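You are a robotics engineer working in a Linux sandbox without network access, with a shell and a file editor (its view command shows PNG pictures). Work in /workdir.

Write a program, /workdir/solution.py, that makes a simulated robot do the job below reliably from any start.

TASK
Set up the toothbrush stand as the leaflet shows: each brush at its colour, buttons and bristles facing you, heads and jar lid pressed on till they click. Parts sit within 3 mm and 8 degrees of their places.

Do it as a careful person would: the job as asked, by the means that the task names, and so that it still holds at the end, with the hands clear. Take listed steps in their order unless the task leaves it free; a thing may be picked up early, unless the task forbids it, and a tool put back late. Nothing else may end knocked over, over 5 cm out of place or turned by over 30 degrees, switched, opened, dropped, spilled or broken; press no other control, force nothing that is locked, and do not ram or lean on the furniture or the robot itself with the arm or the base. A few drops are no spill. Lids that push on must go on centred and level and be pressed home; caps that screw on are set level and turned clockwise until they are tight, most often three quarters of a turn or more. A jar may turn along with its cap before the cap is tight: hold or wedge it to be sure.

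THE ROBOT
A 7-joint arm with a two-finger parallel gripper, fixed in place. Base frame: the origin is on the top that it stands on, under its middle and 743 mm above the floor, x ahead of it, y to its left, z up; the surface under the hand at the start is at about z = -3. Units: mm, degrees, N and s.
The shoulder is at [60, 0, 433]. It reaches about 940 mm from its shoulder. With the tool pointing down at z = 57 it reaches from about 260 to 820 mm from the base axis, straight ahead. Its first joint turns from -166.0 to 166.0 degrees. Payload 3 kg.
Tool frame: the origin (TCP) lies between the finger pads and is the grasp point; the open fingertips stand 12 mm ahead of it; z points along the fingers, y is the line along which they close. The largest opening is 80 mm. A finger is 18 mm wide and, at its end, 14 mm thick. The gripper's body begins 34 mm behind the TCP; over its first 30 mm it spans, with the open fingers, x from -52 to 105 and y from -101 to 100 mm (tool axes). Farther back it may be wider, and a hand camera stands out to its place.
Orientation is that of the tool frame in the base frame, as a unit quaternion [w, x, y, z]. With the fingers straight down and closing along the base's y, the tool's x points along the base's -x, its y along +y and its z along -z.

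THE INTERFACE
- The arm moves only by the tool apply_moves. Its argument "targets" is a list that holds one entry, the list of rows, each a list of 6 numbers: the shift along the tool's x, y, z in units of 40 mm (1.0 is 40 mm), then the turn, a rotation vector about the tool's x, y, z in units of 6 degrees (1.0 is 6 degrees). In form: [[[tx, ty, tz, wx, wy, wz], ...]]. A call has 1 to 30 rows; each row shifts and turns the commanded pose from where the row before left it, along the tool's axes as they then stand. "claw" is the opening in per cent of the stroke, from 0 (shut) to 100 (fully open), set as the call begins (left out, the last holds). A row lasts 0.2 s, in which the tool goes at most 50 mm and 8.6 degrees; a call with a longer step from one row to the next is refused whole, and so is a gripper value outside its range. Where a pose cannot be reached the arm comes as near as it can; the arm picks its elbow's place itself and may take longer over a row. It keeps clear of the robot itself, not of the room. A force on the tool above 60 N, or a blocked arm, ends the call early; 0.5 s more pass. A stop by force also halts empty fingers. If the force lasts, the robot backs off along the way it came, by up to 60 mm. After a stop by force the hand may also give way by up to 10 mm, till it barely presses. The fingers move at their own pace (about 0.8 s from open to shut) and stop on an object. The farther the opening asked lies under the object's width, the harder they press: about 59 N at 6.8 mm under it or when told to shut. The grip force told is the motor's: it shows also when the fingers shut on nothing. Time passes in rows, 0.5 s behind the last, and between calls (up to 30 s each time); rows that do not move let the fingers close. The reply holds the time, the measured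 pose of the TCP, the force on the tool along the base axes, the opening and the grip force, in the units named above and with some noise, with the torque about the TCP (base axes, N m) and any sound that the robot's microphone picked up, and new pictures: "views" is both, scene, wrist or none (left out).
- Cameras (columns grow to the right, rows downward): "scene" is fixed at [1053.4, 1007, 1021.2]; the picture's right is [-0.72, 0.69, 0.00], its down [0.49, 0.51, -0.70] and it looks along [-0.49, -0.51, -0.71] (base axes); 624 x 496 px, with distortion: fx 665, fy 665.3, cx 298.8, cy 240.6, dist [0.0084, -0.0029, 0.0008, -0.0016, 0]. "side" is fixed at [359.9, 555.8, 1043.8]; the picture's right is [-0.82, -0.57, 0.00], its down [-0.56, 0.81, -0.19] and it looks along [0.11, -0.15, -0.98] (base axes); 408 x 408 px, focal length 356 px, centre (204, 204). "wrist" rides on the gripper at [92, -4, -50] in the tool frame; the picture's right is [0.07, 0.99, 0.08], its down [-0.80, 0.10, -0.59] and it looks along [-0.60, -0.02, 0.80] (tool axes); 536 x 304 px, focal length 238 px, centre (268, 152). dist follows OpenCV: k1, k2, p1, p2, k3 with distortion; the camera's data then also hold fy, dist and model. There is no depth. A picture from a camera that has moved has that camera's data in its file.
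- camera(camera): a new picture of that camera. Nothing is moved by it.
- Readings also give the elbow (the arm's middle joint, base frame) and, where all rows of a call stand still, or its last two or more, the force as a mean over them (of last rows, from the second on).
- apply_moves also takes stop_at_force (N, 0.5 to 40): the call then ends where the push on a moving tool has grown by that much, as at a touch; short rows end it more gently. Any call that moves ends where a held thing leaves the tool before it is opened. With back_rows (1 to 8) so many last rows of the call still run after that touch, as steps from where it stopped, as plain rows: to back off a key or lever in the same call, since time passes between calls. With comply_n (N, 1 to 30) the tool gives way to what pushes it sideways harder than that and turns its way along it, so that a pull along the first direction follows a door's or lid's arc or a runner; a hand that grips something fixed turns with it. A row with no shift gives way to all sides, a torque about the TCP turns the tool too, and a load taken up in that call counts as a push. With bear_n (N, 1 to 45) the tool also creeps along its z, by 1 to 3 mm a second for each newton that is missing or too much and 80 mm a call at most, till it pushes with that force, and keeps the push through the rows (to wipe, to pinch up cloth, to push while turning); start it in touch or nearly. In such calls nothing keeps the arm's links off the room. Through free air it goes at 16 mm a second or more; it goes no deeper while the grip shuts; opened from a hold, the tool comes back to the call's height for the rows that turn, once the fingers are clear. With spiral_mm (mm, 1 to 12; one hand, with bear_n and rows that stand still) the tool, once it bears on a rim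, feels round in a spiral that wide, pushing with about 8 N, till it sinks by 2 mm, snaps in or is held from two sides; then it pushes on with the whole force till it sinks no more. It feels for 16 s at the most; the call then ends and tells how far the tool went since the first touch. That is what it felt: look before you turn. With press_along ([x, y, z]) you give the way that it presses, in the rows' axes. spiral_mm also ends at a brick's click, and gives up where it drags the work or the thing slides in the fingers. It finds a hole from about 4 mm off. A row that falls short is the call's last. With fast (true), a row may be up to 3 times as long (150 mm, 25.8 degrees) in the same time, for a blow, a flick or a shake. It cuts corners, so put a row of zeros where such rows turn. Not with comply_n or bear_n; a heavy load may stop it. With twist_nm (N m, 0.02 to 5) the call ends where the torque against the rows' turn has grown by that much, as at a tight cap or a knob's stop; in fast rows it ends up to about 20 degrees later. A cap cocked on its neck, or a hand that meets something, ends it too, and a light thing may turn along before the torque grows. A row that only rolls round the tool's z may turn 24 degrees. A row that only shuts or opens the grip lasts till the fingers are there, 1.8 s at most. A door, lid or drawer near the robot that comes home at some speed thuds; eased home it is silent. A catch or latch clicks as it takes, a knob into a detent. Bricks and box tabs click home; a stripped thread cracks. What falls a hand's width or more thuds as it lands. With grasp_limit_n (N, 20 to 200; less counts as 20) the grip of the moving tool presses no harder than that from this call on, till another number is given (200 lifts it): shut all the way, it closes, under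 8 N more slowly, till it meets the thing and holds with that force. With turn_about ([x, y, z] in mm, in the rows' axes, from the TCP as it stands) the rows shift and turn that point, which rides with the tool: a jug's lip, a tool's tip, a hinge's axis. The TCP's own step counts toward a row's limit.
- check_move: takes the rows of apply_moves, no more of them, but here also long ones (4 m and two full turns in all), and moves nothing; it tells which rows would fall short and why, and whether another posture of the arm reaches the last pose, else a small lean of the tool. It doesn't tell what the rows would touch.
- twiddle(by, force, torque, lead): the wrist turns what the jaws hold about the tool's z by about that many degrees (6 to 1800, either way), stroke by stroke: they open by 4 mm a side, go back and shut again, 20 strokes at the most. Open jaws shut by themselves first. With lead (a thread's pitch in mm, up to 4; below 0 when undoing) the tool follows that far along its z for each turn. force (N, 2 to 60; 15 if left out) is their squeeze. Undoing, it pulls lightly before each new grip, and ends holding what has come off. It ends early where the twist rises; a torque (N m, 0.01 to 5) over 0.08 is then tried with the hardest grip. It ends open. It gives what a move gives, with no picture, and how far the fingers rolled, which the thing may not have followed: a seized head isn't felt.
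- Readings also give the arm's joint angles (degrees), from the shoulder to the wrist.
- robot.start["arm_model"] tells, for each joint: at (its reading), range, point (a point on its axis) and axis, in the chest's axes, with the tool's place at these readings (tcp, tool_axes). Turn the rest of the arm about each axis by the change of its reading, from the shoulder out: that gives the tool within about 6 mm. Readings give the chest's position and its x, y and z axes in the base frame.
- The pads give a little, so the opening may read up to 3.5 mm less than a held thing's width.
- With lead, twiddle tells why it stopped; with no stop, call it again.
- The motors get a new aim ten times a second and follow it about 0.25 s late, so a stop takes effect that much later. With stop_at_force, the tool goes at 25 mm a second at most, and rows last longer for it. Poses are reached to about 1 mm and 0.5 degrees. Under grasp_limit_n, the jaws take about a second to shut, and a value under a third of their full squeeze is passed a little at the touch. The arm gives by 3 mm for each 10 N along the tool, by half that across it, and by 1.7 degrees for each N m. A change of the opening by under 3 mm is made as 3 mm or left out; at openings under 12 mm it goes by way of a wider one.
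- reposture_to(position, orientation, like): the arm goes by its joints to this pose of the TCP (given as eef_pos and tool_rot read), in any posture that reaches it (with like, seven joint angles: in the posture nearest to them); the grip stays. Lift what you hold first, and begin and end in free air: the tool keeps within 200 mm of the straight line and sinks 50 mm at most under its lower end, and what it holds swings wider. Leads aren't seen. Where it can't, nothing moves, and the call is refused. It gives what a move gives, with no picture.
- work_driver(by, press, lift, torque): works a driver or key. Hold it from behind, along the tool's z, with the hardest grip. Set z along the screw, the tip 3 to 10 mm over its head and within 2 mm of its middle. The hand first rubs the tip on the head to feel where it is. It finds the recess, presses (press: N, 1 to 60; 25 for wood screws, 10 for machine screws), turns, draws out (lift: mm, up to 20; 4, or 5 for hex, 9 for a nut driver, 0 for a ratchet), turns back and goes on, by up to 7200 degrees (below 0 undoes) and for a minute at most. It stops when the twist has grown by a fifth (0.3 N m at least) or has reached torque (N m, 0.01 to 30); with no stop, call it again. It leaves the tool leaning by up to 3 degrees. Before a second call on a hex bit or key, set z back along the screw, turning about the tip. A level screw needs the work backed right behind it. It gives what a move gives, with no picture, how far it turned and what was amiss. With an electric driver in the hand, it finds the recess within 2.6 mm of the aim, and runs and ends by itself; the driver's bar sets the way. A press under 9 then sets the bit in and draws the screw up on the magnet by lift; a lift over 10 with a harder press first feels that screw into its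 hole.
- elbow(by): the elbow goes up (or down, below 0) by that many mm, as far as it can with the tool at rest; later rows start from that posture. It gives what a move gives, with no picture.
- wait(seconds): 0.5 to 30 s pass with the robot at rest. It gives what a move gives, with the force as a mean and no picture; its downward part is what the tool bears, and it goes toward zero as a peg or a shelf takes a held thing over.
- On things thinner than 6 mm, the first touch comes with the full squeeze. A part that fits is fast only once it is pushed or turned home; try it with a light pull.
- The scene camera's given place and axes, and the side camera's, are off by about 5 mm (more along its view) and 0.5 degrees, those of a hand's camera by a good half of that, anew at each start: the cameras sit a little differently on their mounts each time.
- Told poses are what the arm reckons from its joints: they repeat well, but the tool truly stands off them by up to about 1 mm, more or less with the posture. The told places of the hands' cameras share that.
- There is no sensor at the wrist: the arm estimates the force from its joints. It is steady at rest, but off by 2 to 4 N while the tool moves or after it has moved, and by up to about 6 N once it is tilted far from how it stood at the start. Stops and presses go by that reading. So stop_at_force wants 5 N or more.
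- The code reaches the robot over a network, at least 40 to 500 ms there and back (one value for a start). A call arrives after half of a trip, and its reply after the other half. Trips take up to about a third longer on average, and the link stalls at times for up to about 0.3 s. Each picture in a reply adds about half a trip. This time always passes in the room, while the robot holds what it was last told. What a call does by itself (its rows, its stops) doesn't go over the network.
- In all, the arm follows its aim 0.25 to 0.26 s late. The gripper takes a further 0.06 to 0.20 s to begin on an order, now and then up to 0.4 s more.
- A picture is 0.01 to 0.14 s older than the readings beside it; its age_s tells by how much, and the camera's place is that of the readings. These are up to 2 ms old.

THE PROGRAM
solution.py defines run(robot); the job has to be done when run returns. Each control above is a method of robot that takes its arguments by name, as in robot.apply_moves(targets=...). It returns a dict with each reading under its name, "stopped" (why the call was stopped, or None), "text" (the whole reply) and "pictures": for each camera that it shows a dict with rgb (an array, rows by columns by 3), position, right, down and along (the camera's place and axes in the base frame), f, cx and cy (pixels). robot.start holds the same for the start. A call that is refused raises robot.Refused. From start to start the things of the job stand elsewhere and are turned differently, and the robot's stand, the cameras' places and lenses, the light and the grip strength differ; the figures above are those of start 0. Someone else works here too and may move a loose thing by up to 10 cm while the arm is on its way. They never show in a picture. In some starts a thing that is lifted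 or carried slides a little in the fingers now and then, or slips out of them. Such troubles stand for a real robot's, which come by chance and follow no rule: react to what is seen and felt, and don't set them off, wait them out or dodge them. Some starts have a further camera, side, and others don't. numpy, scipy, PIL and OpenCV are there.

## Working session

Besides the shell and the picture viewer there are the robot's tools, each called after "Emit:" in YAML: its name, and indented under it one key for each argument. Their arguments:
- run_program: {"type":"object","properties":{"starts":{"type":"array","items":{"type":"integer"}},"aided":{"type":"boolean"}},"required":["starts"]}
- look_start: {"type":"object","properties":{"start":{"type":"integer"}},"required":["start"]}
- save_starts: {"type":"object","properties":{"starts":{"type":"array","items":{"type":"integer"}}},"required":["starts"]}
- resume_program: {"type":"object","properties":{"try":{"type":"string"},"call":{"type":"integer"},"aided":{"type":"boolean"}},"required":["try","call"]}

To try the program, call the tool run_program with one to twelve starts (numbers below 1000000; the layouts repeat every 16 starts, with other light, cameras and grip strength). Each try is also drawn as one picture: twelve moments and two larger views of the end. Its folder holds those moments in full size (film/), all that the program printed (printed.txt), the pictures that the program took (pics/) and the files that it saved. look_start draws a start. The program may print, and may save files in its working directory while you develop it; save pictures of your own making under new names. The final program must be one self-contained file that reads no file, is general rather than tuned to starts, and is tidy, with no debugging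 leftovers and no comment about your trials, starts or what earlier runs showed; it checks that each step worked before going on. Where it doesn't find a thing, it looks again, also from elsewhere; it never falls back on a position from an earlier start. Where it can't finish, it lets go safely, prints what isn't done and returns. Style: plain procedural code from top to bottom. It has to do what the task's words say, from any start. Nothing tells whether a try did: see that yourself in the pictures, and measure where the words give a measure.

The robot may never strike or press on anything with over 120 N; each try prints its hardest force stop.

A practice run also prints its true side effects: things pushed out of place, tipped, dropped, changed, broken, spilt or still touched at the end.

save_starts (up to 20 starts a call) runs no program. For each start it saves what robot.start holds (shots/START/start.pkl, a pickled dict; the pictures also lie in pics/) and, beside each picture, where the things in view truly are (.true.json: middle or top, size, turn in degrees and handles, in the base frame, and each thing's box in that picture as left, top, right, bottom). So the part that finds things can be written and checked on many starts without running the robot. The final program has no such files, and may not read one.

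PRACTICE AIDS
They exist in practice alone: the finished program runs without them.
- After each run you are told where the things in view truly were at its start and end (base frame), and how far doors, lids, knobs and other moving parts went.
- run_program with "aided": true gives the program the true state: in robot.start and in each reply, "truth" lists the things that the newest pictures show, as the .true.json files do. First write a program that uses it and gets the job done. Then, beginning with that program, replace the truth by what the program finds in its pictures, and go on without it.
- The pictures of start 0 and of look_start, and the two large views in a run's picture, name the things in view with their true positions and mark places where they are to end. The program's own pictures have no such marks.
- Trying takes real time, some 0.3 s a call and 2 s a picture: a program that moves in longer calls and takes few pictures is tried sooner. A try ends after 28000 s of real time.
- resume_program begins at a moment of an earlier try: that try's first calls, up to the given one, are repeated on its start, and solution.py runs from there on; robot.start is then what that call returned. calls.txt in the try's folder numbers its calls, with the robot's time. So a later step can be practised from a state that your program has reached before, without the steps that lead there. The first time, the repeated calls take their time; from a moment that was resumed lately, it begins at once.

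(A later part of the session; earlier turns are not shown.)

```bash
cd /workdir && cat src/35_find*
```

```text
# ---------------------------------------------------------------- finding by colour and shape

# Each paint's hue, saturation and brightness against the stand's grey, as (none, full, full, none).
PAINTS = {
    "red": ((-22, -12, 17, 25), (0.42, 0.58, 1, 2), (0.08, 0.2, 9, 10)),
    "yellow": ((30, 38, 58, 68), (0.52, 0.74, 1, 2), (0.1, 0.25, 9, 10)),
    "green": ((68, 85, 145, 160), (0.2, 0.36, 1, 2), (0.08, 0.2, 9, 10)),
    "blue": ((200, 210, 240, 255), (0.26, 0.42, 1, 2), (0.08, 0.2, 9, 10)),
    "teal": ((145, 160, 195, 205), (0.3, 0.48, 1, 2), (0.04, 0.1, 9, 10)),
    "pink": ((-52, -38, -4, 5), (0.2, 0.3, 0.56, 0.68), (0.15, 0.3, 9, 10)),
    "orange": ((8, 15, 31, 38), (0.46, 0.62, 1, 2), (0.25, 0.55, 9, 10)),
    "bamboo": ((14, 24, 46, 56), (0.18, 0.3, 0.58, 0.7), (0.2, 0.45, 9, 10)),
    "white": ((-99, -98, 398, 399), (-2, -1, 0.15, 0.28), (0.4, 0.85, 9, 10)),
}
# For each kind: the height and radius of its clearest patch of colour, and the turn after which it looks the same.
LOOKS = {"rail": (15, 20, 360), "handle": (95, 11, 0), "head": (14, 5, 360), "cup": (50, 24, 0),
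         "tube": (55, 12, 180), "timer": (65, 11, 0), "jar": (32, 20, 0), "lid": (13, 19, 0)}


def paint_map(job, view, paint):
    """How well each pixel matches a paint, from 0 to 1."""
    if paint not in view:
        grey = job["grey"]["wrist" if view["on_hand"] else "scene"]
        hue, saturation, brightness = cv2.split(cv2.cvtColor(np.float32(view["rgb"] / grey), cv2.COLOR_RGB2HSV))
        values = (hue + 70) % 360 - 70, saturation, brightness
        view[paint] = np.float32(np.prod([np.interp(v, limits, (0, 1, 1, 0))
                                          for v, limits in zip(values, PAINTS[paint])], axis=0))
    return view[paint]


def stand_grey(job, views):
    """The colour of the stand's plate, which shows a camera's colour cast."""
    points = np.array([(x, y, PLATE_TOP) for x in range(-90, 91, 6) for y in range(10, 61, 10)]) * job["size"]
    points = carry(job["things"]["stand"]["pose"], points)
    colours = np.vstack([pick_out(view["rgb"], project(view, points)) for view in views])
    return np.median(colours[colours.min(axis=1) > 0], axis=0)


def free_pixels(view, things, part=None, place=None):
    """The open pixels of a picture, less those that these things cover.

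    Given a part and its place, a thing of another colour covers it only with what is in front of that place.
    """
    free, eye = open_pixels(view).copy(), view["pose"][:3, 3]
    for thing in things:
        points = carry(thing["pose"], thing["cloud"])
        points = points[(points - eye) @ view["pose"][:3, 2] > 20]
        if part and (thing["colour"] != part["colour"] or thing["name"] == part["base"]):
            points = points[((points - place) @ unit(eye - place) > 0) & (points[:, 2] > place[2] - 25)]
        if len(points) and thing["name"] != "robot":
            hull = cv2.convexHull(project(view, points).round().astype(np.int32))
            cv2.fillConvexPoly(free, hull, 0)
            cv2.polylines(free, [hull], True, 0, 3)
    return free


def paint_judge(job, part, views, near):
    """A function that rates poses near a place: the part's colours must fill its outline and end there."""
    layers = []
    for view in views:
        if pick_out(open_pixels(view), project(view, near + np.array(list(product((-20, 20), repeat=3))))).any():
            free = free_pixels(view, others(job, part, job["things"]["stand"]), part, near)
            layers.append((view, np.dstack([free * paint_map(job, view, paint) for paint in (part["colour"], "white")] + [free])))
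    points, normals, paints = part["samples"]
    own, white = paints == "own", paints == "white"

    def rate(poses):
        poses = np.array(poses)
        placed, turned = carry_all(poses, points), normals @ poses[:, :3, :3].transpose(0, 2, 1)
        sums = np.zeros((4, len(poses)))
        for view, layer in layers:
            to_eye = view["pose"][:3, 3] - placed
            pixel = np.linalg.norm(view["pose"][:3, 3] - near) / view["focal"][0]
            facing = (unit(to_eye) * turned).sum(axis=2)
            inner = pick_out(layer, project(view, placed)) * np.maximum(facing, 0)[..., None]
            outer = pick_out(layer, project(view, placed + (2 + 1.5 * pixel) * turned)[:, own])
            outer *= np.maximum(0.35 - np.abs(facing[:, own]), 0)[..., None]
            sums += np.array([np.where(white, inner[..., 1], inner[..., 0]).sum(1), inner[..., 2].sum(1),
                              outer[..., 0].sum(1), outer[..., 2].sum(1)]) / max(pixel, 1)
        return sums[0] / (sums[1] + 0.02 * len(points)) - 0.6 * sums[2] / (sums[3] + 0.1)

    return rate


def climb(rate, pose, spread, axes):
    """The best-rated pose near this one, by a shrinking random search along and about `axes`."""
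    dice, best = np.random.default_rng(0), np.zeros(6)
    for shrink in (1, 0.6, 0.35, 0.2):
        steps = np.vstack([best, best + shrink * dice.normal(size=(70, 6)) * spread])
        poses = [axes @ small_move(step) @ inverse(axes) @ pose for step in steps]
        rates = rate(poses)
        best = steps[rates.argmax()]
    return poses[rates.argmax()]


def edge_field(views, grid, known=()):
    """The edges that the pictures agree on in a level plane, as doubled directions."""
    field, seen = 0, 0
    for view in views:
        pixels = project(view, grid)
        flat = cv2.GaussianBlur(np.log(pick_out(view["rgb"], pixels) + np.float32(20)), None, 0.7)
        shown = cv2.erode(pick_out(free_pixels(view, known), pixels), np.ones((5, 5)))
        doubled = ((cv2.Sobel(flat, -1, 1, 0) + 1j * cv2.Sobel(flat, -1, 0, 1)) ** 2).sum(axis=2)
        field, seen = field + shown * doubled / (np.abs(doubled) + 0.1), seen + shown
    field /= seen + 0.15 * len(views)
    return cv2.GaussianBlur(np.dstack([field.real, field.imag]).astype(np.float32), None, 1.0)


def match_from_above(views, shape, middle, reach, floor, known=()):
    """The upright pose at which a flat shape's top edges match the pictures best, and how well."""
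    spacing, top = 2.5, shape[0]["levels"][-1, 0]
    grid = table_grid(middle, reach + 165, floor + top, spacing)
    field = edge_field(views, grid, known)
    points, outward = (np.vstack(column) for column in zip(*(loop_of(piece, top, spacing) for piece in shape)))
    half = int(np.linalg.norm(points[:, :2], axis=1).max() / spacing) + 2
    best = (-1.0, None)
    for yaw in range(0, 360, 3) if shape[0]["levels"][0, 2] else (0,):
        pattern = np.zeros((2 * half + 1, 2 * half + 1, 2), np.float32)
        column, row = (carry(frame(yaw=yaw), points)[:, :2] / spacing + half).round().astype(int).T
        doubled = 2 * np.radians(bearing(outward) + yaw)
        np.add.at(pattern, (row, column), np.column_stack([np.cos(doubled), np.sin(doubled)]) / len(points))
        _, match, _, (column, row) = cv2.minMaxLoc(cv2.matchTemplate(field, pattern, cv2.TM_CCORR))
        if match > best[0]:
            best = match, frame((*grid[row + half, column + half, :2], floor), yaw)
    return best[1], best[0]


def colour_patches(job, part, views, middle, reach, heights):
    """Places at some heights where the pictures agree on a patch of the part's colour, the clearest first."""
    spacing = 3.0
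    grid = np.array([table_grid(middle, reach, z, spacing) for z in heights])
    known = [thing for thing in others(job, part) if thing["kind"] != "stand" or part["colour"] == "white"]
    total = 0
    for view in views:
        free = free_pixels(view, known)
        total = total + pick_out(np.dstack([free * paint_map(job, view, part["colour"]), free]), project(view, grid))
    blur = 0.6 * LOOKS[part["kind"]][1] / spacing
    standing_out = np.array([cv2.GaussianBlur(share, None, blur) - 0.8 * cv2.GaussianBlur(share, None, 3 * blur)
                             for share in total[..., 0] / (total[..., 1] + 0.1 * len(views))])
    peaks = (standing_out == maximum_filter(standing_out, 7)) & (standing_out > 0.04)
    return grid[peaks][np.argsort(-standing_out[peaks])[:5]]


def top_pieces(part):
    return [piece for piece in part["shape"] if piece["levels"][-1, 0] > part["high"][2] - 1]


def standing_guesses(job, part, views, middle, reach):
    """Groups of likely poses of a part that stands on a board or the table, and how rough they are."""
    height, _, period = LOOKS[part["kind"]]
    height *= job["size"]
    for floor in (job["table"] + BOARD_TOP * job["size"], job["table"]):
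        if part["kind"] in ("rail", "lid", "cup", "jar"):
            pose = match_from_above(views, top_pieces(part), middle, reach, floor, others(job, part))[0]
            for yaw in (0, 180) if period else (0,):
                yield [pose @ frame(yaw=yaw)], None
        if part["kind"] not in ("rail", "lid"):
            for patch in colour_patches(job, part, views, middle, reach, [floor + height]):
                yield [frame(patch - (0, 0, height), yaw) for yaw in range(0, period or 1, 15)], (3, 3, 0, 0, 0, 8)


def fallen_guesses(job, part, views, middle, reach):
    """Groups of likely poses of a part that may lie or lean on anything, and how rough they are."""
    period = LOOKS[part["kind"]][2]
    if part["kind"] not in ("rail", "lid"):
        levels = np.percentile(part["samples"][0][:, 2], (12, 50, 88))
        patches = colour_patches(job, part, views, middle, reach, job["table"] + np.array([5, 13, 21, 29, 38, 50, 65]))
        for tilts, patch in product(((78, 90, 102), (0, 20, 40, 60)), patches[:4]):
            ways = product(range(0, 360, 10), tilts, levels, range(0, period or 1, 90))
            yield [frame(patch, heading, tilt) @ frame((0, 0, -z), yaw) for heading, tilt, z, yaw in ways], (6, 6, 4, 5, 5, 6)
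    if part["kind"] in ("rail", "lid", "cup", "jar"):
        for height in (10, 0, 5, 16, 22, 28):
            known = others(job, part, job["things"]["stand"] if height > 12 else part)
            yield [match_from_above(views, top_pieces(part), middle, reach, job["table"] + height, known)[0]], None


def ways_round(part, pose, flips):
    """The poses in which a part fills about the same room: spun, and if wanted end over end."""
    spins = {"rail": (0, 180), "head": range(0, 360, 45), "tube": range(0, 180, 45)}.get(part["kind"], (0,))
    levels = part["samples"][0][:, 2]
    ends = [pose, pose @ frame((0, 0, levels.min() + levels.max()), roll=180)]
    return [end @ frame(yaw=spin) for end in ends[:1 + (flips and part["kind"] not in ("rail", "lid"))] for spin in spins]


def measure(job, part, views, poses, spread, slack, expected=False):
    """Refines the best of some poses by colour, then by outline. Gives its trust (0 to 1) and the pose.

    Where the part is expected, its colour counts for less, as it may be in the hand's shadow.
    """
    rate = paint_judge(job, part, views, carry_all(np.array(poses), part["middle"][None]).mean(axis=(0, 1)))
    rates = rate(poses)
    pose = poses[rates.argmax()]
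    if rates.max() < 0.05 and not expected:
        return 0.0, pose
    if spread:
        pose = climb(rate, pose, spread, frame(carry(pose, part["middle"])))
    pose, support = best_fit(job, part, pose, views, slack, frame(carry(pose, part["middle"])))
    clear = 0.22 if part["colour"] == "white" else 0.35
    return support * np.interp(rate([pose])[0], (0, clear, 1), (0.65 * expected, 0.88, 1.1)), pose


def most_trusted(found):
    return max(found, key=lambda entry: entry[0])


def resting(job, part, trust, pose):
    """Lowers the trust in a pose that hangs in the air or is sunk into a board."""
    heights = above_floor(job, carry(pose, part["cloud"]))
    gap = room_round(part["shape"], pose, obstacles(job, [part]), heights.min())
    lowest = heights[np.argsort(carry(pose, part["cloud"])[:, 2])[:30]]
    return trust * np.interp(gap, (2.5, 6), (1, 0.75)) * np.interp(np.median(lowest), (-6, -3), (0.8, 1)), pose


def search(job, part, views, middle, reach, fallen=False):
    """The most trusted pose of a part within `reach` of a place: its trust and the pose."""
    slack = (3, 3, 3, 4, 4, 6) if fallen else (3, 3, 1, 0, 0, 6)
    best = (0.0, None)
    for poses, spread in (fallen_guesses if fallen else standing_guesses)(job, part, views, middle, reach):
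        found = [measure(job, part, views, poses, spread, slack)]
        if fallen and found[0][0] > max(0.3, best[0] - 0.15):
            found = [measure(job, part, views, [pose], None, slack) for pose in ways_round(part, found[0][1], True)]
        best = most_trusted([best] + [resting(job, part, *entry) for entry in found])
        if best[0] > SURE + 0.1 * fallen:
            break
    return best


def guess_button(job, handle, views):
    """Turns a handle's pose till its pale button is where the pictures show it, or else where they could not look."""
    angles = np.arange(-180, 180)
    outward = np.insert(heading(angles - 90), 2, 0, axis=1)
    local = (13.6 * outward + np.outer(np.arange(48, 82, 3), (0, 0, 1))[:, None]) * job["size"]
    points, outward = carry(handle["pose"], local), outward @ handle["pose"][:3, :3].T
    votes, weights = np.zeros(360), np.zeros(360)
    for view in views:
        eye, pixels = view["pose"][:3, 3], project(view, points)
        to_eye = unit(eye - points)
        across = to_eye - (to_eye @ handle["pose"][:3, 2])[..., None] * handle["pose"][:3, 2]
        weight = np.maximum((unit(across) * outward).sum(axis=2) - 0.5, 0) * pick_out(open_pixels(view), pixels)
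        weight *= ~hidden(others(job, handle), points.reshape(-1, 3), eye).reshape(weight.shape)
        weight *= np.maximum(np.linalg.norm(across, axis=2) - 0.25, 0) * 250 / np.linalg.norm(eye - points[0, 0])
        if (weight > 0).mean() > 0.1:
            colours = pick_out(view["rgb"], pixels) / job["grey"]["wrist"]
            saturation = 1 - colours.min(axis=2) / (colours.max(axis=2) + 0.01)
            paleness = np.interp(saturation / np.percentile(saturation[weight > 0], 75), (0.5, 0.9), (1, -1))
            votes += (weight * paleness).mean(axis=0)
            weights += weight.mean(axis=0)
    apart = np.abs(wrap(angles[:, None] - angles))
    nearness = np.clip((24 - apart) / 8, 0, 1) + 0.04 * np.maximum(1 - apart / 120, 0)
    handle["pose"] = handle["pose"] @ frame(yaw=angles[(nearness @ (votes / (weights + 0.004))).argmax()])


def fit_button(job, handle, view):
    """Turns a handle's pose till its pale button's sides are where the picture shows them. Tells whether it is seen well."""
    lines = np.array([[(x, -13.5, z) for z in range(46, 86, 2)] for x in (-3.8, 3.8, -5.2, 5.2)]) * job["size"]
    poses = [handle["pose"] @ frame(yaw=yaw) for yaw in np.arange(-20, 20.1, 0.25)]
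    pixels = np.array([project(view, carry(pose, lines)) for pose in poses])
    paleness = pick_out(np.float32(view["rgb"].min(axis=2)), pixels, cv2.INTER_CUBIC)
    inside, outside = paleness[:, :2], paleness[:, 2:]
    best = (inside - outside).sum(axis=(1, 2)).argmax()
    both_sides = (inside[best] > 1.1 * outside[best] + 4).all(axis=0)
    aside = abs(wrap(bearing(carry(inverse(poses[best]), view["pose"][:3, 3])) + 90))
    if both_sides.mean() < 0.55 or aside > 50 or best in (0, len(poses) - 1):
        return False
    handle["pose"] = poses[best]
    return aside < 35
```

```bash
cd /workdir && cat src/40_survey*
```

```text
# ---------------------------------------------------------------- the survey

def new_job(robot):
    job = {"robot": robot, "clicks": 0, "held": None, "waiting": None, "grip": None, "table": 0.0, "size": 1.0,
           "camera_error": np.eye(4), "parts": [], "holes": {}, "squash": 0.0, "missed": [],
           "floor": np.full(table_grid((0, 0), MAP_REACH, 0, MAP_CELL).shape[:2], LEAFLET_HEIGHT + 40, np.float32),
           "things": {"robot": new_thing("robot", ROBOT_MOUNT, np.eye(4), spacing=14)}}
    note(job, robot.start)
    job["first_tool"] = job["tool"]
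    job["shoulder"] = np.add(robot.start["chest position"], robot.start["arm_model"]["point"][0])
    job["mount"] = inverse(job["tool"]) @ new_view(job, robot.start["pictures"]["wrist"], True)["told"]
    job["hand"] = new_thing("hand", hand_shape(job["mount"][:3, 3]), spacing=11)
    return job


def new_parts(job):
    """The loose parts in the leaflet's order, each with the name of what it goes on."""
    listed = [("rail", "white", "stand")] + [("handle", colour, "rail") for colour in BRUSH_COLOURS]
    listed += [("head", colour, colour + " handle") for colour in BRUSH_COLOURS]
    listed += [("cup", "teal", "stand"), ("tube", "pink", "stand"), ("timer", "orange", "stand"),
               ("jar", "white", "stand"), ("lid", "bamboo", "jar")]
    parts = []
    for kind, colour, base in listed:
        name = f"{colour} {kind}" if colour in BRUSH_COLOURS else kind
        part = new_thing(name, resized(SHAPES[kind], job["size"]), None, kind, colour)
        points, normals, paints = surface_of(part["shape"], 2.0)
        chosen = np.random.default_rng(0).permutation(np.flatnonzero([p in ("own", "inside", "white") for p in paints]))[:260]
        part.update(base=base, samples=(points[chosen], normals[chosen], paints[chosen]), placed=False, tries=0,
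                    tried=[], last_place=None)
        job["things"][name] = part
        parts.append(part)
    return parts


def outward_at(job, place):
    return bearing(place - job["shoulder"])


def look_at(job, target, side, slant, distance):
    """A picture of a point, from as near the wished bearing, slant and distance as the arm can get."""
    changes = product(range(-170, 181, 10), (0, 12, -12, 24), (0, 50, 110), (0, 25, -25, 50, -50))
    changes = sorted(changes, key=lambda change: np.abs(change) @ (1, 1.5, 0.4, 0.35))
    cloud = obstacles(job)
    for first in range(0, len(changes), 120):
        tools = np.array([view_pose(job, target, side + a, slant + b, distance + c, d) for a, b, c, d in changes[first:first + 120]])
        angles, spare = postures(job, tools)
        height = np.minimum(above_floor(job, carry_all(tools, job["hand"]["cloud"])).min(axis=1), tools[:, 2, 3] - job["table"] - 160)
        for tool in tools[(spare > 7) & (arm_room(job, angles, cloud) > 15) & (height > TRAVEL_ROOM)]:
            if room_round(finger_shapes(80) + job["hand"]["shape"], tool, cloud) >= TRAVEL_ROOM:
                travel(job, tool, 80)
                return snap(job)
    raise Trouble("no pose for a picture is in reach")


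def spot_leaflet(job, views, places):
    """The leaflet: a slab through the features that lie in one steep plane, with its sides where edges run up that plane."""
    heights = places[:, 2] - job["table"]
    places = places[(heights > 25) & (heights < LEAFLET_HEIGHT)]
    best = places[:0]
    for a, b, c in np.random.default_rng(0).choice(places, (600, 3)) if len(places) else ():
        normal = unit(np.cross(b - a, c - a))
        inside = places[np.abs((places - a) @ normal) < 5]
        if 0.3 < abs(normal[2]) < 0.7 and len(inside) > len(best):
            best = inside
    if len(best) < 15:
        return None
    middle = best.mean(axis=0)
    back = np.linalg.svd(best - middle, full_matrices=False)[2][2]
    back *= -np.sign(back[2])
    pose = frame(middle, bearing(back) - 90, 0, np.degrees(np.arcsin(back[2])))
    pose = pose @ frame((0, 0, (job["table"] - middle[2]) / pose[2, 2]))
    across = np.arange(-460, 461, 2)
    grid = carry(pose, [[(x, 0, z) for x in across] for z in range(4, 170, 2)])
    upright = edge_field(views, grid)[..., 0].mean(axis=0)
    lines = np.array([np.interp(across + side * LEAFLET_WIDTH / 2, across, upright) for side in (-1, 0, 1)])
    match = (lines.sum(axis=0) + lines.min(axis=0)) * (np.abs(across) < LEAFLET_WIDTH / 2)
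    shape = [block(0, LEAFLET_HEIGHT / pose[2, 2], LEAFLET_WIDTH / 2 + (6 if match.max() > 1 else 150), 2)]
    return new_thing("leaflet", shape, pose @ frame((across[match.argmax()], 0, 0)), spacing=10)


def survey_stand(job):
    """Finds the stand, the table's height, the parts' size and the leaflet, from above all that may be there."""
    scene = new_view(job, job["robot"].start["pictures"]["scene"], False)
    eye, along = scene["pose"][:3, 3], scene["pose"][:3, 2]
    middle = eye - along * eye[2] / along[2]
    pose, match = match_from_above([scene], SHAPES["stand"], middle, 350, 0)
    views = []
    for turn in (0, 30, -30):
        target = pose[:3, 3] if match > 0.35 else middle
        for side, slant in ((100, 13), (170, -7), (240, 3), (305, 18), (365, 6)):
            views.append(look_at(job, target, outward_at(job, target) + side + turn, slant, 420))
        places = calibrate(job, views)
        pose, match = match_from_above(views, SHAPES["stand"], target, 350, 0)
        stand = new_thing("stand", SHAPES["stand"])
        pose, support, job["size"] = fit_outline(job, stand, pose, views, (5, 5, 8, 0, 0, 3, 4),
                                                 reaches=(5, 4, 3, 3, 2, 2, 1.5, 1))
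        job["table"] = pose[2, 3]
        leaflet = spot_leaflet(job, views, places)
        if support > 0.4 and leaflet:
            job["things"]["stand"] = new_thing("stand", resized(SHAPES["stand"], job["size"]), pose, "stand")
            job["things"]["leaflet"], job["floor"][:] = leaflet, job["table"] + BOARD_TOP
            return views
    raise Trouble("the stand and its leaflet were not found")


def search_all(job, parts, views, middle, reach):
    """Looks for standing parts, the large ones first. Gives those that were not found."""
    parts = sorted(parts, key=lambda part: -np.prod(part["high"] - part["low"]))
    trusts = {}
    for part in parts:
        part["pose"] = None
    for part in parts + parts:
        if trusts.get(part["name"], 0) < SURE:
            trusts[part["name"]], part["pose"] = search(job, part, views, middle, reach)
    return [part for part in parts if trusts[part["name"]] < FOUND]


def map_table(job, views):
    """Maps the floor under the parts with the boards and their collars, the table's edge, and the bare level spots."""
    grid = table_grid((0, 0), MAP_REACH, job["table"] + BOARD_TOP / 2, MAP_CELL)
    shown = np.array([pick_out(free_pixels(view, others(job)), project(view, grid)) > 0.99 for view in views])
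    colours = np.sort(np.where(shown[..., None], [pick_out(view["rgb"], project(view, grid)) for view in views], 255), axis=0)
    colours = np.log(np.take_along_axis(colours, shown.sum(axis=0)[None, ..., None] // 2, axis=0)[0] + 5.0)

    def round_about(things, radius):
        under = np.zeros(grid.shape[:2], np.uint8)
        for thing in things:
            under[cells(carry(thing["pose"], thing["cloud"]))] = 1
        return cv2.dilate(under, disc(radius)) > 0

    def unlikeness(sample):
        change = colours - np.median(colours[sample & shown.any(axis=0)], axis=0)
        return np.maximum(np.ptp(change, axis=2) / 0.22, np.abs(change.mean(axis=2)) / 0.6)

    def same_surface(sample, limit):
        alike = np.uint8((unlikeness(sample) < limit) & shown.any(axis=0))
        regions = cv2.connectedComponents(cv2.morphologyEx(alike, cv2.MORPH_OPEN, disc(5)), connectivity=4)[1]
        counts = np.bincount(regions[sample & (regions > 0)])
        return np.isin(regions, np.flatnonzero(counts > 0.06 * counts.sum()))

    wood = round_about([job["things"]["stand"]], 30)
    bare = same_surface(wood, 1)
    job["floor"][:] = job["table"]
    for brushes in (True, False):
        parts = [part for part in job["parts"] if part["pose"] is not None and (part["colour"] in BRUSH_COLOURS) == brushes
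                 and part["pose"][2, 3] > job["table"] + BOARD_TOP / 2]
        if parts:
            felt = same_surface(round_about(parts, 20), np.minimum(0.6 * unlikeness(wood), 1))
            felt = felt & round_about(parts, 170) | round_about(parts, 0)
            middle, (width, length), angle = cv2.minAreaRect(cv2.findNonZero(np.uint8(felt)))
            corners = cv2.boxPoints((middle, (width + 3, length + 3), angle)).round().astype(np.int32)
            cv2.fillConvexPoly(job["floor"], corners, job["table"] + BOARD_TOP * job["size"])
    bare |= job["floor"] > job["table"] + 1
    top = cv2.fillConvexPoly(np.uint8(bare), cv2.convexHull(cv2.findNonZero(np.uint8(bare))), 1)
    job["inland"] = cv2.distanceTransform(top, cv2.DIST_L2, 5) * MAP_CELL
    pegs = round_about([part for part in others(job) if part["kind"] == "head"], 40)
    level = cv2.morphologyEx(job["floor"], cv2.MORPH_GRADIENT, disc(32)) < 1
    good = (level & ~pegs & (cv2.erode(np.uint8(bare), disc(32)) > 0) & (job["inland"] > 55))[::6, ::6]
    job["spots"] = np.dstack([grid[..., :2], job["floor"]])[::6, ::6][good]


def survey(job):
    """Finds the stand and all the parts, calibrates the hand camera on the way, and maps the table."""
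    views = survey_stand(job)
    stand, scene = job["things"]["stand"], snap(job, "scene")
    middle = stand["pose"][:3, 3]
    job["grey"] = {"wrist": stand_grey(job, views), "scene": stand_grey(job, [scene])}
    parts = new_parts(job)
    search_all(job, parts, views + [scene], middle, TABLE_REACH)
    for brushes in (True, False):
        places = [carry(part["pose"], part["middle"]) for part in parts
                  if part["pose"] is not None and (part["colour"] in BRUSH_COLOURS) == brushes]
        for side, slant in ((295, 20), (210, 15), (110, 20)) if places else ():
            target = np.median(places, axis=0)
            views.append(look_at(job, target, outward_at(job, target) + side, slant, 300))
        for side, slant in ((130, 3), (230, 23)) if brushes else ():
            views.append(look_at(job, middle, outward_at(job, middle) + side, slant, 270))
    calibrate(job, views)
    pose, _, factor = fit_outline(job, stand, stand["pose"], views, (2, 2, 3, 0, 0, 1, 2))
    job["size"], job["table"] = job["size"] * factor, pose[2, 3]
    job["things"]["stand"] = new_thing("stand", resized(SHAPES["stand"], job["size"]), pose, "stand")
    job["parts"] = new_parts(job)
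    for part in search_all(job, job["parts"], views, middle, TABLE_REACH):
        part["pose"], part["last_place"] = None, middle if part["pose"] is None else part["pose"][:3, 3]
    map_table(job, views)
    for part in job["parts"]:
        if part["kind"] == "handle" and part["pose"] is not None:
            guess_button(job, part, views)
            name = part["colour"] + " collar"
            job["things"][name] = new_thing(name, resized(COLLAR, job["size"]), part["pose"])


# ---------------------------------------------------------------- keeping track

def standing(part):
    return tilt_of(part["pose"]) < STANDING_TILT


def middle_of(thing):
    return carry(thing["pose"], thing["middle"])


def seat_of(job, part):
    """The pose in which a part belongs."""
    if part["kind"] == "handle":
        at = job["holes"][part["colour"]], HOLE_Y, 0
    elif part["kind"] in RINGS:
        at = RINGS[part["kind"]][0], RING_Y, PLATE_TOP
    else:
        at = {"rail": (0, PIN_Y, PLATE_TOP), "head": (0, 0, HANDLE_TOP), "lid": (0, 0, JAR_TOP - LID_PLUG)}[part["kind"]]
    place = carry(job["things"][part["base"]]["pose"], np.multiply(at, job["size"]))
    return frame(place, yaw_of(job["things"]["stand"]["pose"]))


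def free_turns(part):
    """The turns about its own axis after which a part sits just as well."""
    return {"rail": (0,), "handle": (0,), "head": (0,), "tube": (0, 180)}.get(part["kind"], ANY_SIDE)


def at_seat(job, part, pose):
    """Whether a pose is the part's seat. The seats fit closely, so a part is either in or well out."""
    miss = inverse(seat_of(job, part)) @ pose
    return np.hypot(*miss[:2, 3]) < 9 and abs(miss[2, 3]) < 6 and tilt_of(miss) < 7


def in_plain_sight(job, thing, view):
    points = carry(thing["pose"], thing["cloud"][::len(thing["cloud"]) // 60])
    shown = pick_out(open_pixels(view), project(view, points)) > 0
    return np.mean(shown & ~hidden(others(job, thing), points, view["pose"][:3, 3])) > 0.6


def measure_again(job, part, views):
    """A part's trust and pose near where it was. It takes two pictures to tell height and tilt, three for its way round."""
    free = 0.1 if len(views) < 2 else 0.3 if tilt_of(part["pose"]) < 2 and len(views) < 3 else 2
    slack = 2, 2, free, free, free, 4 * (LOOKS[part["kind"]][2] > 0 or not standing(part))
    poses = ways_round(part, part["pose"], False) if len(views) > 2 and not part["placed"] else [part["pose"]]
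    return most_trusted(measure(job, part, views, [pose], None, slack, True) for pose in poses)


def move_stand(job, pose):
    """Notes a new pose of the stand, and so of all that is fitted on it."""
    stand = job["things"]["stand"]
    for thing in [part for part in job["parts"] if part["placed"]] + [stand]:
        thing["pose"] = pose @ inverse(stand["pose"]) @ thing["pose"]


def take_stock(job, place):
    """Looks at a place from three sides, and notes how the things there stand or lie now."""
    views = [look_at(job, place, outward_at(job, place) + side, slant, 320) for side, slant in ((300, 32), (190, 15), (70, 32))]
    stand = job["things"]["stand"]
    if np.linalg.norm(stand["pose"][:3, 3] - place) < 150:
        starts = stand["pose"], match_from_above(views, stand["shape"], place, 200, job["table"])[0]
        move_stand(job, most_trusted(best_fit(job, stand, pose, views, (3, 3, 0, 0, 0, 2))[::-1] for pose in starts)[1])
    doubtful = []
    for part in sorted(job["parts"], key=lambda part: -np.prod(part["high"] - part["low"])):
        if part["pose"] is None:
            doubtful.append((part, (0.0, None)))
        elif sum(in_plain_sight(job, part, view) for view in views) > 1 and np.linalg.norm(middle_of(part) - place) < 260:
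            part["last_place"], found = middle_of(part), measure_again(job, part, views)
            if found[0] > SURE and not part["placed"]:
                part["pose"] = found[1]
            elif not (found[0] > STILL_THERE and part["placed"] and at_seat(job, part, found[1])):
                doubtful.append((part, found))
                part["pose"] = part["pose"] if part["placed"] else None
    for part, found in doubtful:
        trust, pose = most_trusted([found, search(job, part, views, place, 280)])
        if job["things"][part["base"]].get("placed", True):
            seats = [raised(seat, height) for seat in ways_round(part, seat_of(job, part), False) for height in (0, 6, 12)]
            trust, pose = most_trusted([(trust, pose), measure(job, part, views, seats, None, (3, 3, 3, 3, 3, 6))])
        if trust < SURE or part["kind"] in ("cup", "jar", "lid", "rail"):
            trust, pose = most_trusted([(trust + 0.04, pose), search(job, part, views, place, 280, True)])
        if trust > SURE and not at_seat(job, part, pose) if part["placed"] else trust > FOUND:
            part["pose"] = pose if part["kind"] != "timer" else max(ways_round(part, pose, True), key=lambda way: way[2, 2])
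            if part["kind"] == "handle":
                guess_button(job, part, views)
    for part in job["parts"]:
        if part["placed"] and not (job["things"][part["base"]].get("placed", True) and at_seat(job, part, part["pose"])):
            part["placed"] = False
            if part["kind"] in CLICKING:    # what has clicked on is not pulled off again
                part["tries"] = MOST_TRIES


def find_again(job, part):
    """Looks for a lost part: first round its last place, then wherever its colour shows on the table."""
    take_stock(job, part["last_place"])
    if part["pose"] is None:
        stand = job["things"]["stand"]["pose"]
        places = [carry(frame(stand[:3, 3], yaw_of(job["things"]["leaflet"]["pose"])), (x, 0, 0)) for x in (-330, 0, 330)]
        views = [look_at(job, place, outward_at(job, place) + side, 10, 480) for place in places for side in (100, 280)]
        views.append(snap(job, "scene"))
        for place in colour_patches(job, part, views, stand[:3, 3], TABLE_REACH, [job["table"] + 15]):
            if part["pose"] is None and np.linalg.norm(place - job["shoulder"]) < 980:
                take_stock(job, place)
    if part["pose"] is None:
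        raise Trouble(f"the {part['name']} was not found")
```

```bash
cd /workdir && cat src/45_plan*
```

```text
# ---------------------------------------------------------------- choosing a move

# For each kind: the points (x, z) to grip it at, best first, the camera's sides, the hardest squeeze,
# and how deep it goes into its seat.
GRIPS = {
    "rail": ([(x, 16.5) for x in (0, 12, -12, 26, -26, 42, -42, 58, -58, 75, -75)], (0, 180), 200, PIN_TOP - PLATE_TOP),
    "handle": ([(0, 107), (0, 112)], ANY_SIDE, 200, RAIL_TOP),
    "head": ([(0, 57), (0, 64), (0, 72)], FOUR_SIDES, 200, SHAFT_TOP - HANDLE_TOP),
    "cup": ([(0, 58), (0, 65), (0, 72)], ANY_SIDE, 20, RING_TOP - PLATE_TOP),
    "tube": ([(0, 94)], FOUR_SIDES, 20, RING_TOP - PLATE_TOP),
    "timer": ([(0, 58), (0, 69)], ANY_SIDE, 25, RING_TOP - PLATE_TOP),
    "jar": ([(0, 28), (0, 34), (0, 40)], ANY_SIDE, 30, RING_TOP - PLATE_TOP),
    "lid": ([(0, 19.5)], ANY_SIDE, 200, LID_PLUG),
}
# For each kind when it has fallen: the levels to grip it at, each with how far short of its axis the tool stays.
FALLEN_GRIPS = {
    "rail": [(7.5, 15)],
    "handle": list(product((70, 88, 52, 104, 32, 12), (3, 8))),
    "head": list(product((60, 66), (9, 11, 13))) + [(52, 9), (14, 8.5), (25, 9)],
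    "cup": list(product((48, 60), (3, 8))),
    "tube": [(55, 7), (55, 10), (42, 6), (68, 9.5)],
    "timer": list(product((60, 45), (3, 8))),
    "jar": list(product((28, 20), (3, 8))),
    "lid": [(9.5, 3), (9.5, 8)],
}
LEAFLET_STEPS = (("rail",), ("handle",), ("head",), ("cup", "tube"), ("timer", "jar"), ("lid",))
NO_MOVE = (0.0, None, None)


def between_pads(part, hold):
    """Where a part begins and ends along the closing line; `hold` is the tool's pose in the part's frame."""
    x, y, z = carry(inverse(hold), part["cloud"]).T
    y = y[(np.abs(x) < 9) & (z > -10) & (z < 12)]
    return np.array([y.min(), y.max()] if len(y) else [0, 0])


def width_in(part, hold):
    return np.ptp(between_pads(part, hold))


def centred(part, hold):
    return hold @ frame((0, between_pads(part, hold).mean(), 0))


def from_above(part, holds):
    """Those holds of a part in which the fingers point down enough and close about level."""
    upward = part["pose"][2] @ np.array(holds)
    return np.array(holds)[(upward[:, 2] < -0.35) & (np.abs(upward[:, 1]) < 0.52)]


def holds_of(job, part):
    """Groups of holds for a part as it stands or lies, each with its worth from 0 to 1."""
    if standing(part):
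        points, sides = GRIPS[part["kind"]][:2]
        for lean, (rank, (x, z)) in product((0, 10, -10, 20, -20, 28, -28, 35, -35, 42, 50), enumerate(points)):
            yield (1 - abs(lean) / 80) * 0.94 ** rank, [tool_frame((x, 0, z * job["size"]), side, lean) for side in sides]
    else:
        sides = bearing(part["pose"][2]) + np.arange(0, 360, 15)
        across = from_above(part, [tool_frame((0, 0, 0), *turn) for turn in product(sides, np.arange(-135, 136, 7.5))])
        endwise = from_above(part, [frame(yaw=side, roll=90) for side in sides])
        for rank, (z, short) in enumerate(FALLEN_GRIPS[part["kind"]]):
            yield 0.9 ** rank, frame((0, 0, z * job["size"])) @ across @ frame((0, 0, -short))
        for x, short in product((0, 6, -6), (8, 10.5)) if part["kind"] in ("head", "timer") else ():
            yield 0.3 - abs(x) / 60, frame(part["middle"]) @ endwise @ frame((x, 0, -short))


def is_sound(job, part, hold):
    """Whether the pads take hold of enough of a part, and the hand's body keeps off it."""
    return width_in(part, hold @ frame((0, 0, -3.5))) > 0.7 * width_in(part, hold) \
        and room_round(job["hand"]["shape"], hold, part["cloud"], 2) > 1.5


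def ease_of(job, part, poses, holds):
    """How well the arm can hold a part, from 0 (not at all) to 1: a row for each pose, a column for each hold."""
    poses, widths = np.array(poses), np.minimum([width_in(part, hold) + LEAST_PLAY for hold in holds], 80)
    tools = (poses[:, None] @ holds).reshape(-1, 4, 4)
    likeness = np.column_stack([(tools * (50, 50, 50, 0.5)).reshape(-1, 16), np.tile(widths / 4, len(poses))])
    _, firsts, same = np.unique(np.int32(np.floor(likeness + 0.3)), axis=0, return_index=True, return_inverse=True)
    tools, poses, widths = tools[firsts], poses[firsts // len(holds)], widths[firsts % len(holds)]
    corners = np.array(list(product((-9, 9), (-14, -1, 1, 14), (12,))))
    corners = corners + np.sign(corners) * (0, 0.5, 0) * widths[:, None, None]
    fingers, body = (above_floor(job, carry_all(tools, points)).min(axis=1) for points in (corners, job["hand"]["cloud"][::3]))
    ease = np.maximum(1 - 1.7 * np.abs(tools[:, 2, 1]), 0) * (3 - tools[:, 2, 2]) / 4 * (fingers > 0.5) * (body > 2)
    for missed in job["missed"]:
        ease *= 1 - 0.9 * np.exp(-(((tools - missed) / (0.6, 0.6, 0.6, 150)) ** 2).sum(axis=(1, 2)))
    cloud, chosen = obstacles(job, [part]), ease > 0
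    if chosen.any():
        angles, spare = postures(job, tools[chosen])
        spare = np.minimum(spare, postures(job, frame((0, 0, 45)) @ tools[chosen])[1])
        ease[chosen] *= np.clip((spare - 2) / 8, 0, 1) * np.clip(arm_room(job, angles, cloud) / 15 + 0.7, 0, 1)
        ease[chosen] *= np.clip(angles[:, 5] / 25, tools[chosen, 2, 2] ** 2, 1)    # a straight wrist leans poorly
    cloud = cloud[KDTree(poses[:, :3, 3]).query(cloud, distance_upper_bound=350)[0] < 350]
    for n in np.flatnonzero(ease):
        ease[n] *= max(room_round(finger_shapes(widths[n]), tools[n], cloud, min(fingers[n], 6)) - 0.5, 0) / 5.5
        ease[n] *= max(room_round(job["hand"]["shape"], tools[n], cloud, min(body[n], 12)) - 2, 0) / 10
    eyes = (tools @ job["mount"])[:, :3, 3] + (0, 0, 25)
    ease *= 1 - 0.6 * hidden(others(job, part), eyes, poses[:, :3, 3] + (0, 0, GRIPS[part["kind"]][3] + 8))
    return ease[same.ravel()].reshape(-1, len(holds))


def best_move(job, part, goals, touches=None):
    """The hold or touch that suits both a part's present pose and one of some goals: its ease, itself and the goal."""
    best = NO_MOVE
    for worth, holds in touches or holds_of(job, part):
        holds = holds if len(goals) and worth > best[0] else []
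        holds = np.array(holds if touches else [centred(part, hold) for hold in holds if is_sound(job, part, hold)])
        if len(holds):
            start = worth * ease_of(job, part, [part["pose"]], holds)[0]
            for tool in part["tried"]:    # a hold that has failed counts for less, and so do those like it
                start *= 1 - 0.7 * np.exp(-((part["pose"] @ holds - tool)[:, :3, 3] ** 2).sum(axis=1) / 12 ** 2)
                start *= 1 - 0.4 * np.exp(-((part["pose"] @ holds - tool)[:, :3, :3] ** 2).sum(axis=(1, 2)) / 0.5 ** 2)
            chosen = [n for n in np.argsort(-start, kind="stable")[:40] if start[n] > best[0]]
            if chosen:
                score = start[chosen] * ease_of(job, part, goals, holds[chosen])
                goal, n = np.unravel_index(score.argmax(), score.shape)
                best = most_trusted([best, (score.max(), holds[chosen[n]], goals[goal])])
    return best


def seat_move(job, part):
    goals = [seat_of(job, part) @ frame(yaw=turn) for turn in free_turns(part)]
    return best_move(job, part, goals) if standing(part) else NO_MOVE


def free_spots(job, part, shunned):
    """Some bare, level places for a part, away from the `shunned` places; the handiest first."""
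    spots = job["spots"]
    room = KDTree(obstacles(job, [part])[:, :2]).query(spots[:, :2])[0]
    cost = np.linalg.norm(spots - middle_of(part), axis=1) - 4 * np.minimum(room, 110)
    cost -= 3 * np.minimum(job["inland"][cells(spots)], 120)
    chosen = []
    for n in np.argsort(cost):
        if room[n] > 50 and all(np.linalg.norm(spots[n] - place) > 150 for place in shunned) \
                and all(np.linalg.norm(spots[n] - place) > 70 for place in chosen):
            chosen.append(spots[n])
    return chosen[:12]


def ease_in_place(job, part, pose):
    """How well a part could be gripped in a pose."""
    return best_move(job, dict(part, pose=pose), [pose])[0]


def aside_move(job, part, shunned=()):
    """A move that stands a part on a free spot, for a better grip or out of the way, or lays it ready to be stood up."""
    enough, cloud = 0.15 * ease_in_place(job, part, part["pose"]) ** 0.5, obstacles(job, [part])
    spots = free_spots(job, part, shunned)
    upright = [frame(yaw=yaw) for yaw in range(0, 340, 70 if standing(part) else 30)]
    lying = [max((frame(pitch=pitch) @ frame(-part["middle"], spin - bearing(part["pose"][2])) for pitch in range(80, 101)),
                 key=lambda way: carry(way, part["cloud"])[:, 2].min()) for spin in range(0, 360, 30)]

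    def suits(goal):
        points = carry(goal, part["cloud"][::7])
        return above_floor(job, points).min() > -2 and job["inland"][cells(points)].min() > 10 \
            and room_round(part["shape"], goal, cloud) > 20 \
            and (len(shunned) or not standing(part) or seat_move(job, dict(part, pose=goal))[0] > 0)

    def goals_at(places, ways):
        goals = [shifted(way, place - (0, 0, carry(way, part["cloud"])[:, 2].min())) for place, way in product(places, ways)]
        return [goal for goal in goals if suits(goal)]

    best = NO_MOVE
    for first in range(0, len(spots), 3):
        if best[0] < enough:
            best = most_trusted([best, best_move(job, part, goals_at(spots[first:first + 3], upright))])
    for spot, turn in () if standing(part) else product(spots[:8], (180, 120, -120, 60, -60, 0)):
        if best[0] < 0.3 * enough:
            ease, hold, goal = best_move(job, part, goals_at([spot], frame(yaw=outward_at(job, spot) + turn) @ lying))
            if 0.3 * ease > best[0]:
                after = best_move(job, dict(part, pose=goal, tried=[]), goals_at([spot], upright))[0]
                best = most_trusted([best, (ease * min(0.01 + 2 * after, 0.3), hold, goal)])
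    return best


def touches_of(part, way):
    """Groups of tool poses for moving a part along a way: the fingertips behind it, on its shoulder or on its top."""
    points, fingers = carry(part["pose"], part["cloud"]), surface_of(finger_shapes(LEAST_PLAY / 2), 3)[0]
    for depth, share, lean in product((9, 5, 2, 0), (0.45, 0.25, 0.7), (0, 25, -25, 45)):
        apart = points - carry(part["pose"], 2 * share * part["middle"])
        near = points[np.hypot(np.cross(apart, way)[:, 2], apart @ way * (depth == 0)) < 9]
        if len(near):
            height = near[:, 2].max() - depth
            near, tools = near[near[:, 2] > height - 0.5], []
            for tool in (tool_frame((0, 0, 0), bearing(way) + side, lean) for side in range(0, 360, 15)):
                tips = carry(tool, fingers)
                tips = tips[tips[:, 2] < tips[:, 2].min() + depth + 1]
                place = near.mean(axis=0) - tips.mean(axis=0)
                place += way * ((near @ way).min() - ((tips + place) @ way).max()) * (depth > 0)
                tools.append(shifted(tool, (*place[:2], height + 0.5 - tips[:, 2].min())))
            yield (0.3 + depth / 13) * (1 - abs(share - 0.45)) * (1 - abs(lean) / 150), inverse(part["pose"]) @ tools


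def sweep_move(job, part):
    """A move that sweeps a low, hemmed-in part along the ground to where it can be gripped, or is less crowded."""
    heights, middle, cloud = carry(part["pose"], part["cloud"])[:, 2], middle_of(part), obstacles(job, [part])
    ground = table_grid(middle, 360, 0, MAP_CELL).reshape(-1, 3)
    ground[:, 2] = job["floor"][cells(ground)]
    walls = np.clip(skyline_of(job, cloud, 12)[cells(ground)] - middle[2], 0, 100)
    cloud = np.vstack([cloud, ground])
    cloud = cloud[cloud[:, 2] > heights.min() + 4]

    def crowding(place):
        return walls @ np.exp(-((ground - place)[:, :2] ** 2).sum(axis=1) / 130 ** 2) + 1000

    goals, lengths = [], np.arange(0, 91, 6)
    for angle in bearing(part["pose"][:3, 2]) + np.arange(0, 360, 22.5) if np.ptp(heights) < 60 else ():
        shifts = np.outer(lengths, frame(yaw=angle)[:3, 0])
        room = np.array([room_round(part["shape"], shifted(part["pose"], shift), cloud, 40) for shift in shifts])
        free = np.cumprod((room > min(room[0], 1) - 3) & (job["inland"][cells(middle + shifts)] > 70))
        end = ((room + 10 + lengths / 6) * free).argmax()
        if lengths[end] > 15:
            goal = shifted(part["pose"], shifts[end])
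            gain = 0.3 * (1 - crowding(middle + shifts[end]) / crowding(middle)) + (room[end] - room[0] + 3) / 200
            goals.append((gain + ease_in_place(job, part, goal), unit(shifts[end]), goal))
    best = NO_MOVE
    for gain, way, goal in sorted(goals, key=lambda entry: -entry[0]):
        if gain > best[0]:
            ease, touch, _ = best_move(job, part, [goal], touches_of(part, way))
            best = most_trusted([best, (gain * ease ** 0.4, touch, goal)])
    return best


def left_of_step(job):
    """The parts still to be fitted in the first step that is not done."""
    for kinds in LEAFLET_STEPS:
        left = [part for part in job["parts"] if part["kind"] in kinds and not part["placed"]]
        if left:
            return left
    return []


def next_part(job):
    """The part that begins the easiest order for this step; but first any that has fallen at the stand."""
    left, stand = left_of_step(job), job["things"]["stand"]
    names = frozenset(part["name"] for part in left)

    @cache
    def effort(first, loose):
        fitted = {part["name"]: dict(part, pose=seat_of(job, part)) for part in left if part["name"] not in loose}
        ease = seat_move(dict(job, things=job["things"] | fitted), job["things"][first])[0]
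        return 1 / (ease + 0.01) + 0.9 * min((effort(name, loose - {first}) for name in loose - {first}), default=0)

    in_the_way = [part for part in left if not standing(part) and part["tries"] < 4
                  and room_round(stand["shape"], stand["pose"], middle_of(part)[None], 100) < 100]
    return min(in_the_way or left, key=lambda part: effort(part["name"], names) * 1.3 ** part["tries"])


def blockers(job, part):
    """The fewest neighbours that have to go before a part can be held where it is; fitted ones only as a last resort."""
    fixed = [name for other in job["parts"] if other["placed"]
             for name in (other["base"], other["name"] * (other["kind"] in CLICKING))] + [part["name"]]
    near = sorted((np.hypot(*(middle_of(other) - middle_of(part))[:2]), other["name"])
                  for other in job["parts"] if other["name"] not in fixed)
    near = [name for distance, name in near[:5] if distance < 170]
    groups = [group for count in range(4) for group in combinations(near, count)]
    for group in sorted(groups, key=lambda group: sum(job["things"][name]["placed"] for name in group)):
        rest = {name: thing for name, thing in job["things"].items() if name not in group}
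        if ease_in_place(dict(job, things=rest), part, part["pose"]) > 0.01:
            return [job["things"][name] for name in group]
    return []


def plan(job, part):
    """The next move towards fitting a part: its sort, what is moved, the hold and the goal."""
    ease, hold, goal = seat_move(job, part)
    if ease:
        return "fit", part, hold, goal
    for hemmed_in in (part, dict(part, pose=seat_of(job, part), tried=[])):
        for mover in blockers(job, hemmed_in):
            ease, hold, goal = sweep_move(job, part) if mover["placed"] and hemmed_in is part else NO_MOVE
            if ease > 0.1:
                return "sweep", part, hold, goal
            ease, hold, goal = aside_move(job, mover, [middle_of(hemmed_in)])
            if ease:
                return "aside", mover, hold, goal
    sort, (ease, hold, goal) = "aside", aside_move(job, part)
    if ease < 0.02:
        swept = sweep_move(job, part)
        if swept[0] > 10 * ease:
            sort, (ease, hold, goal) = "sweep", swept
    if not ease:
        raise Trouble(f"there is no room to grip the {part['name']}")
    return sort, part, hold, goal
```

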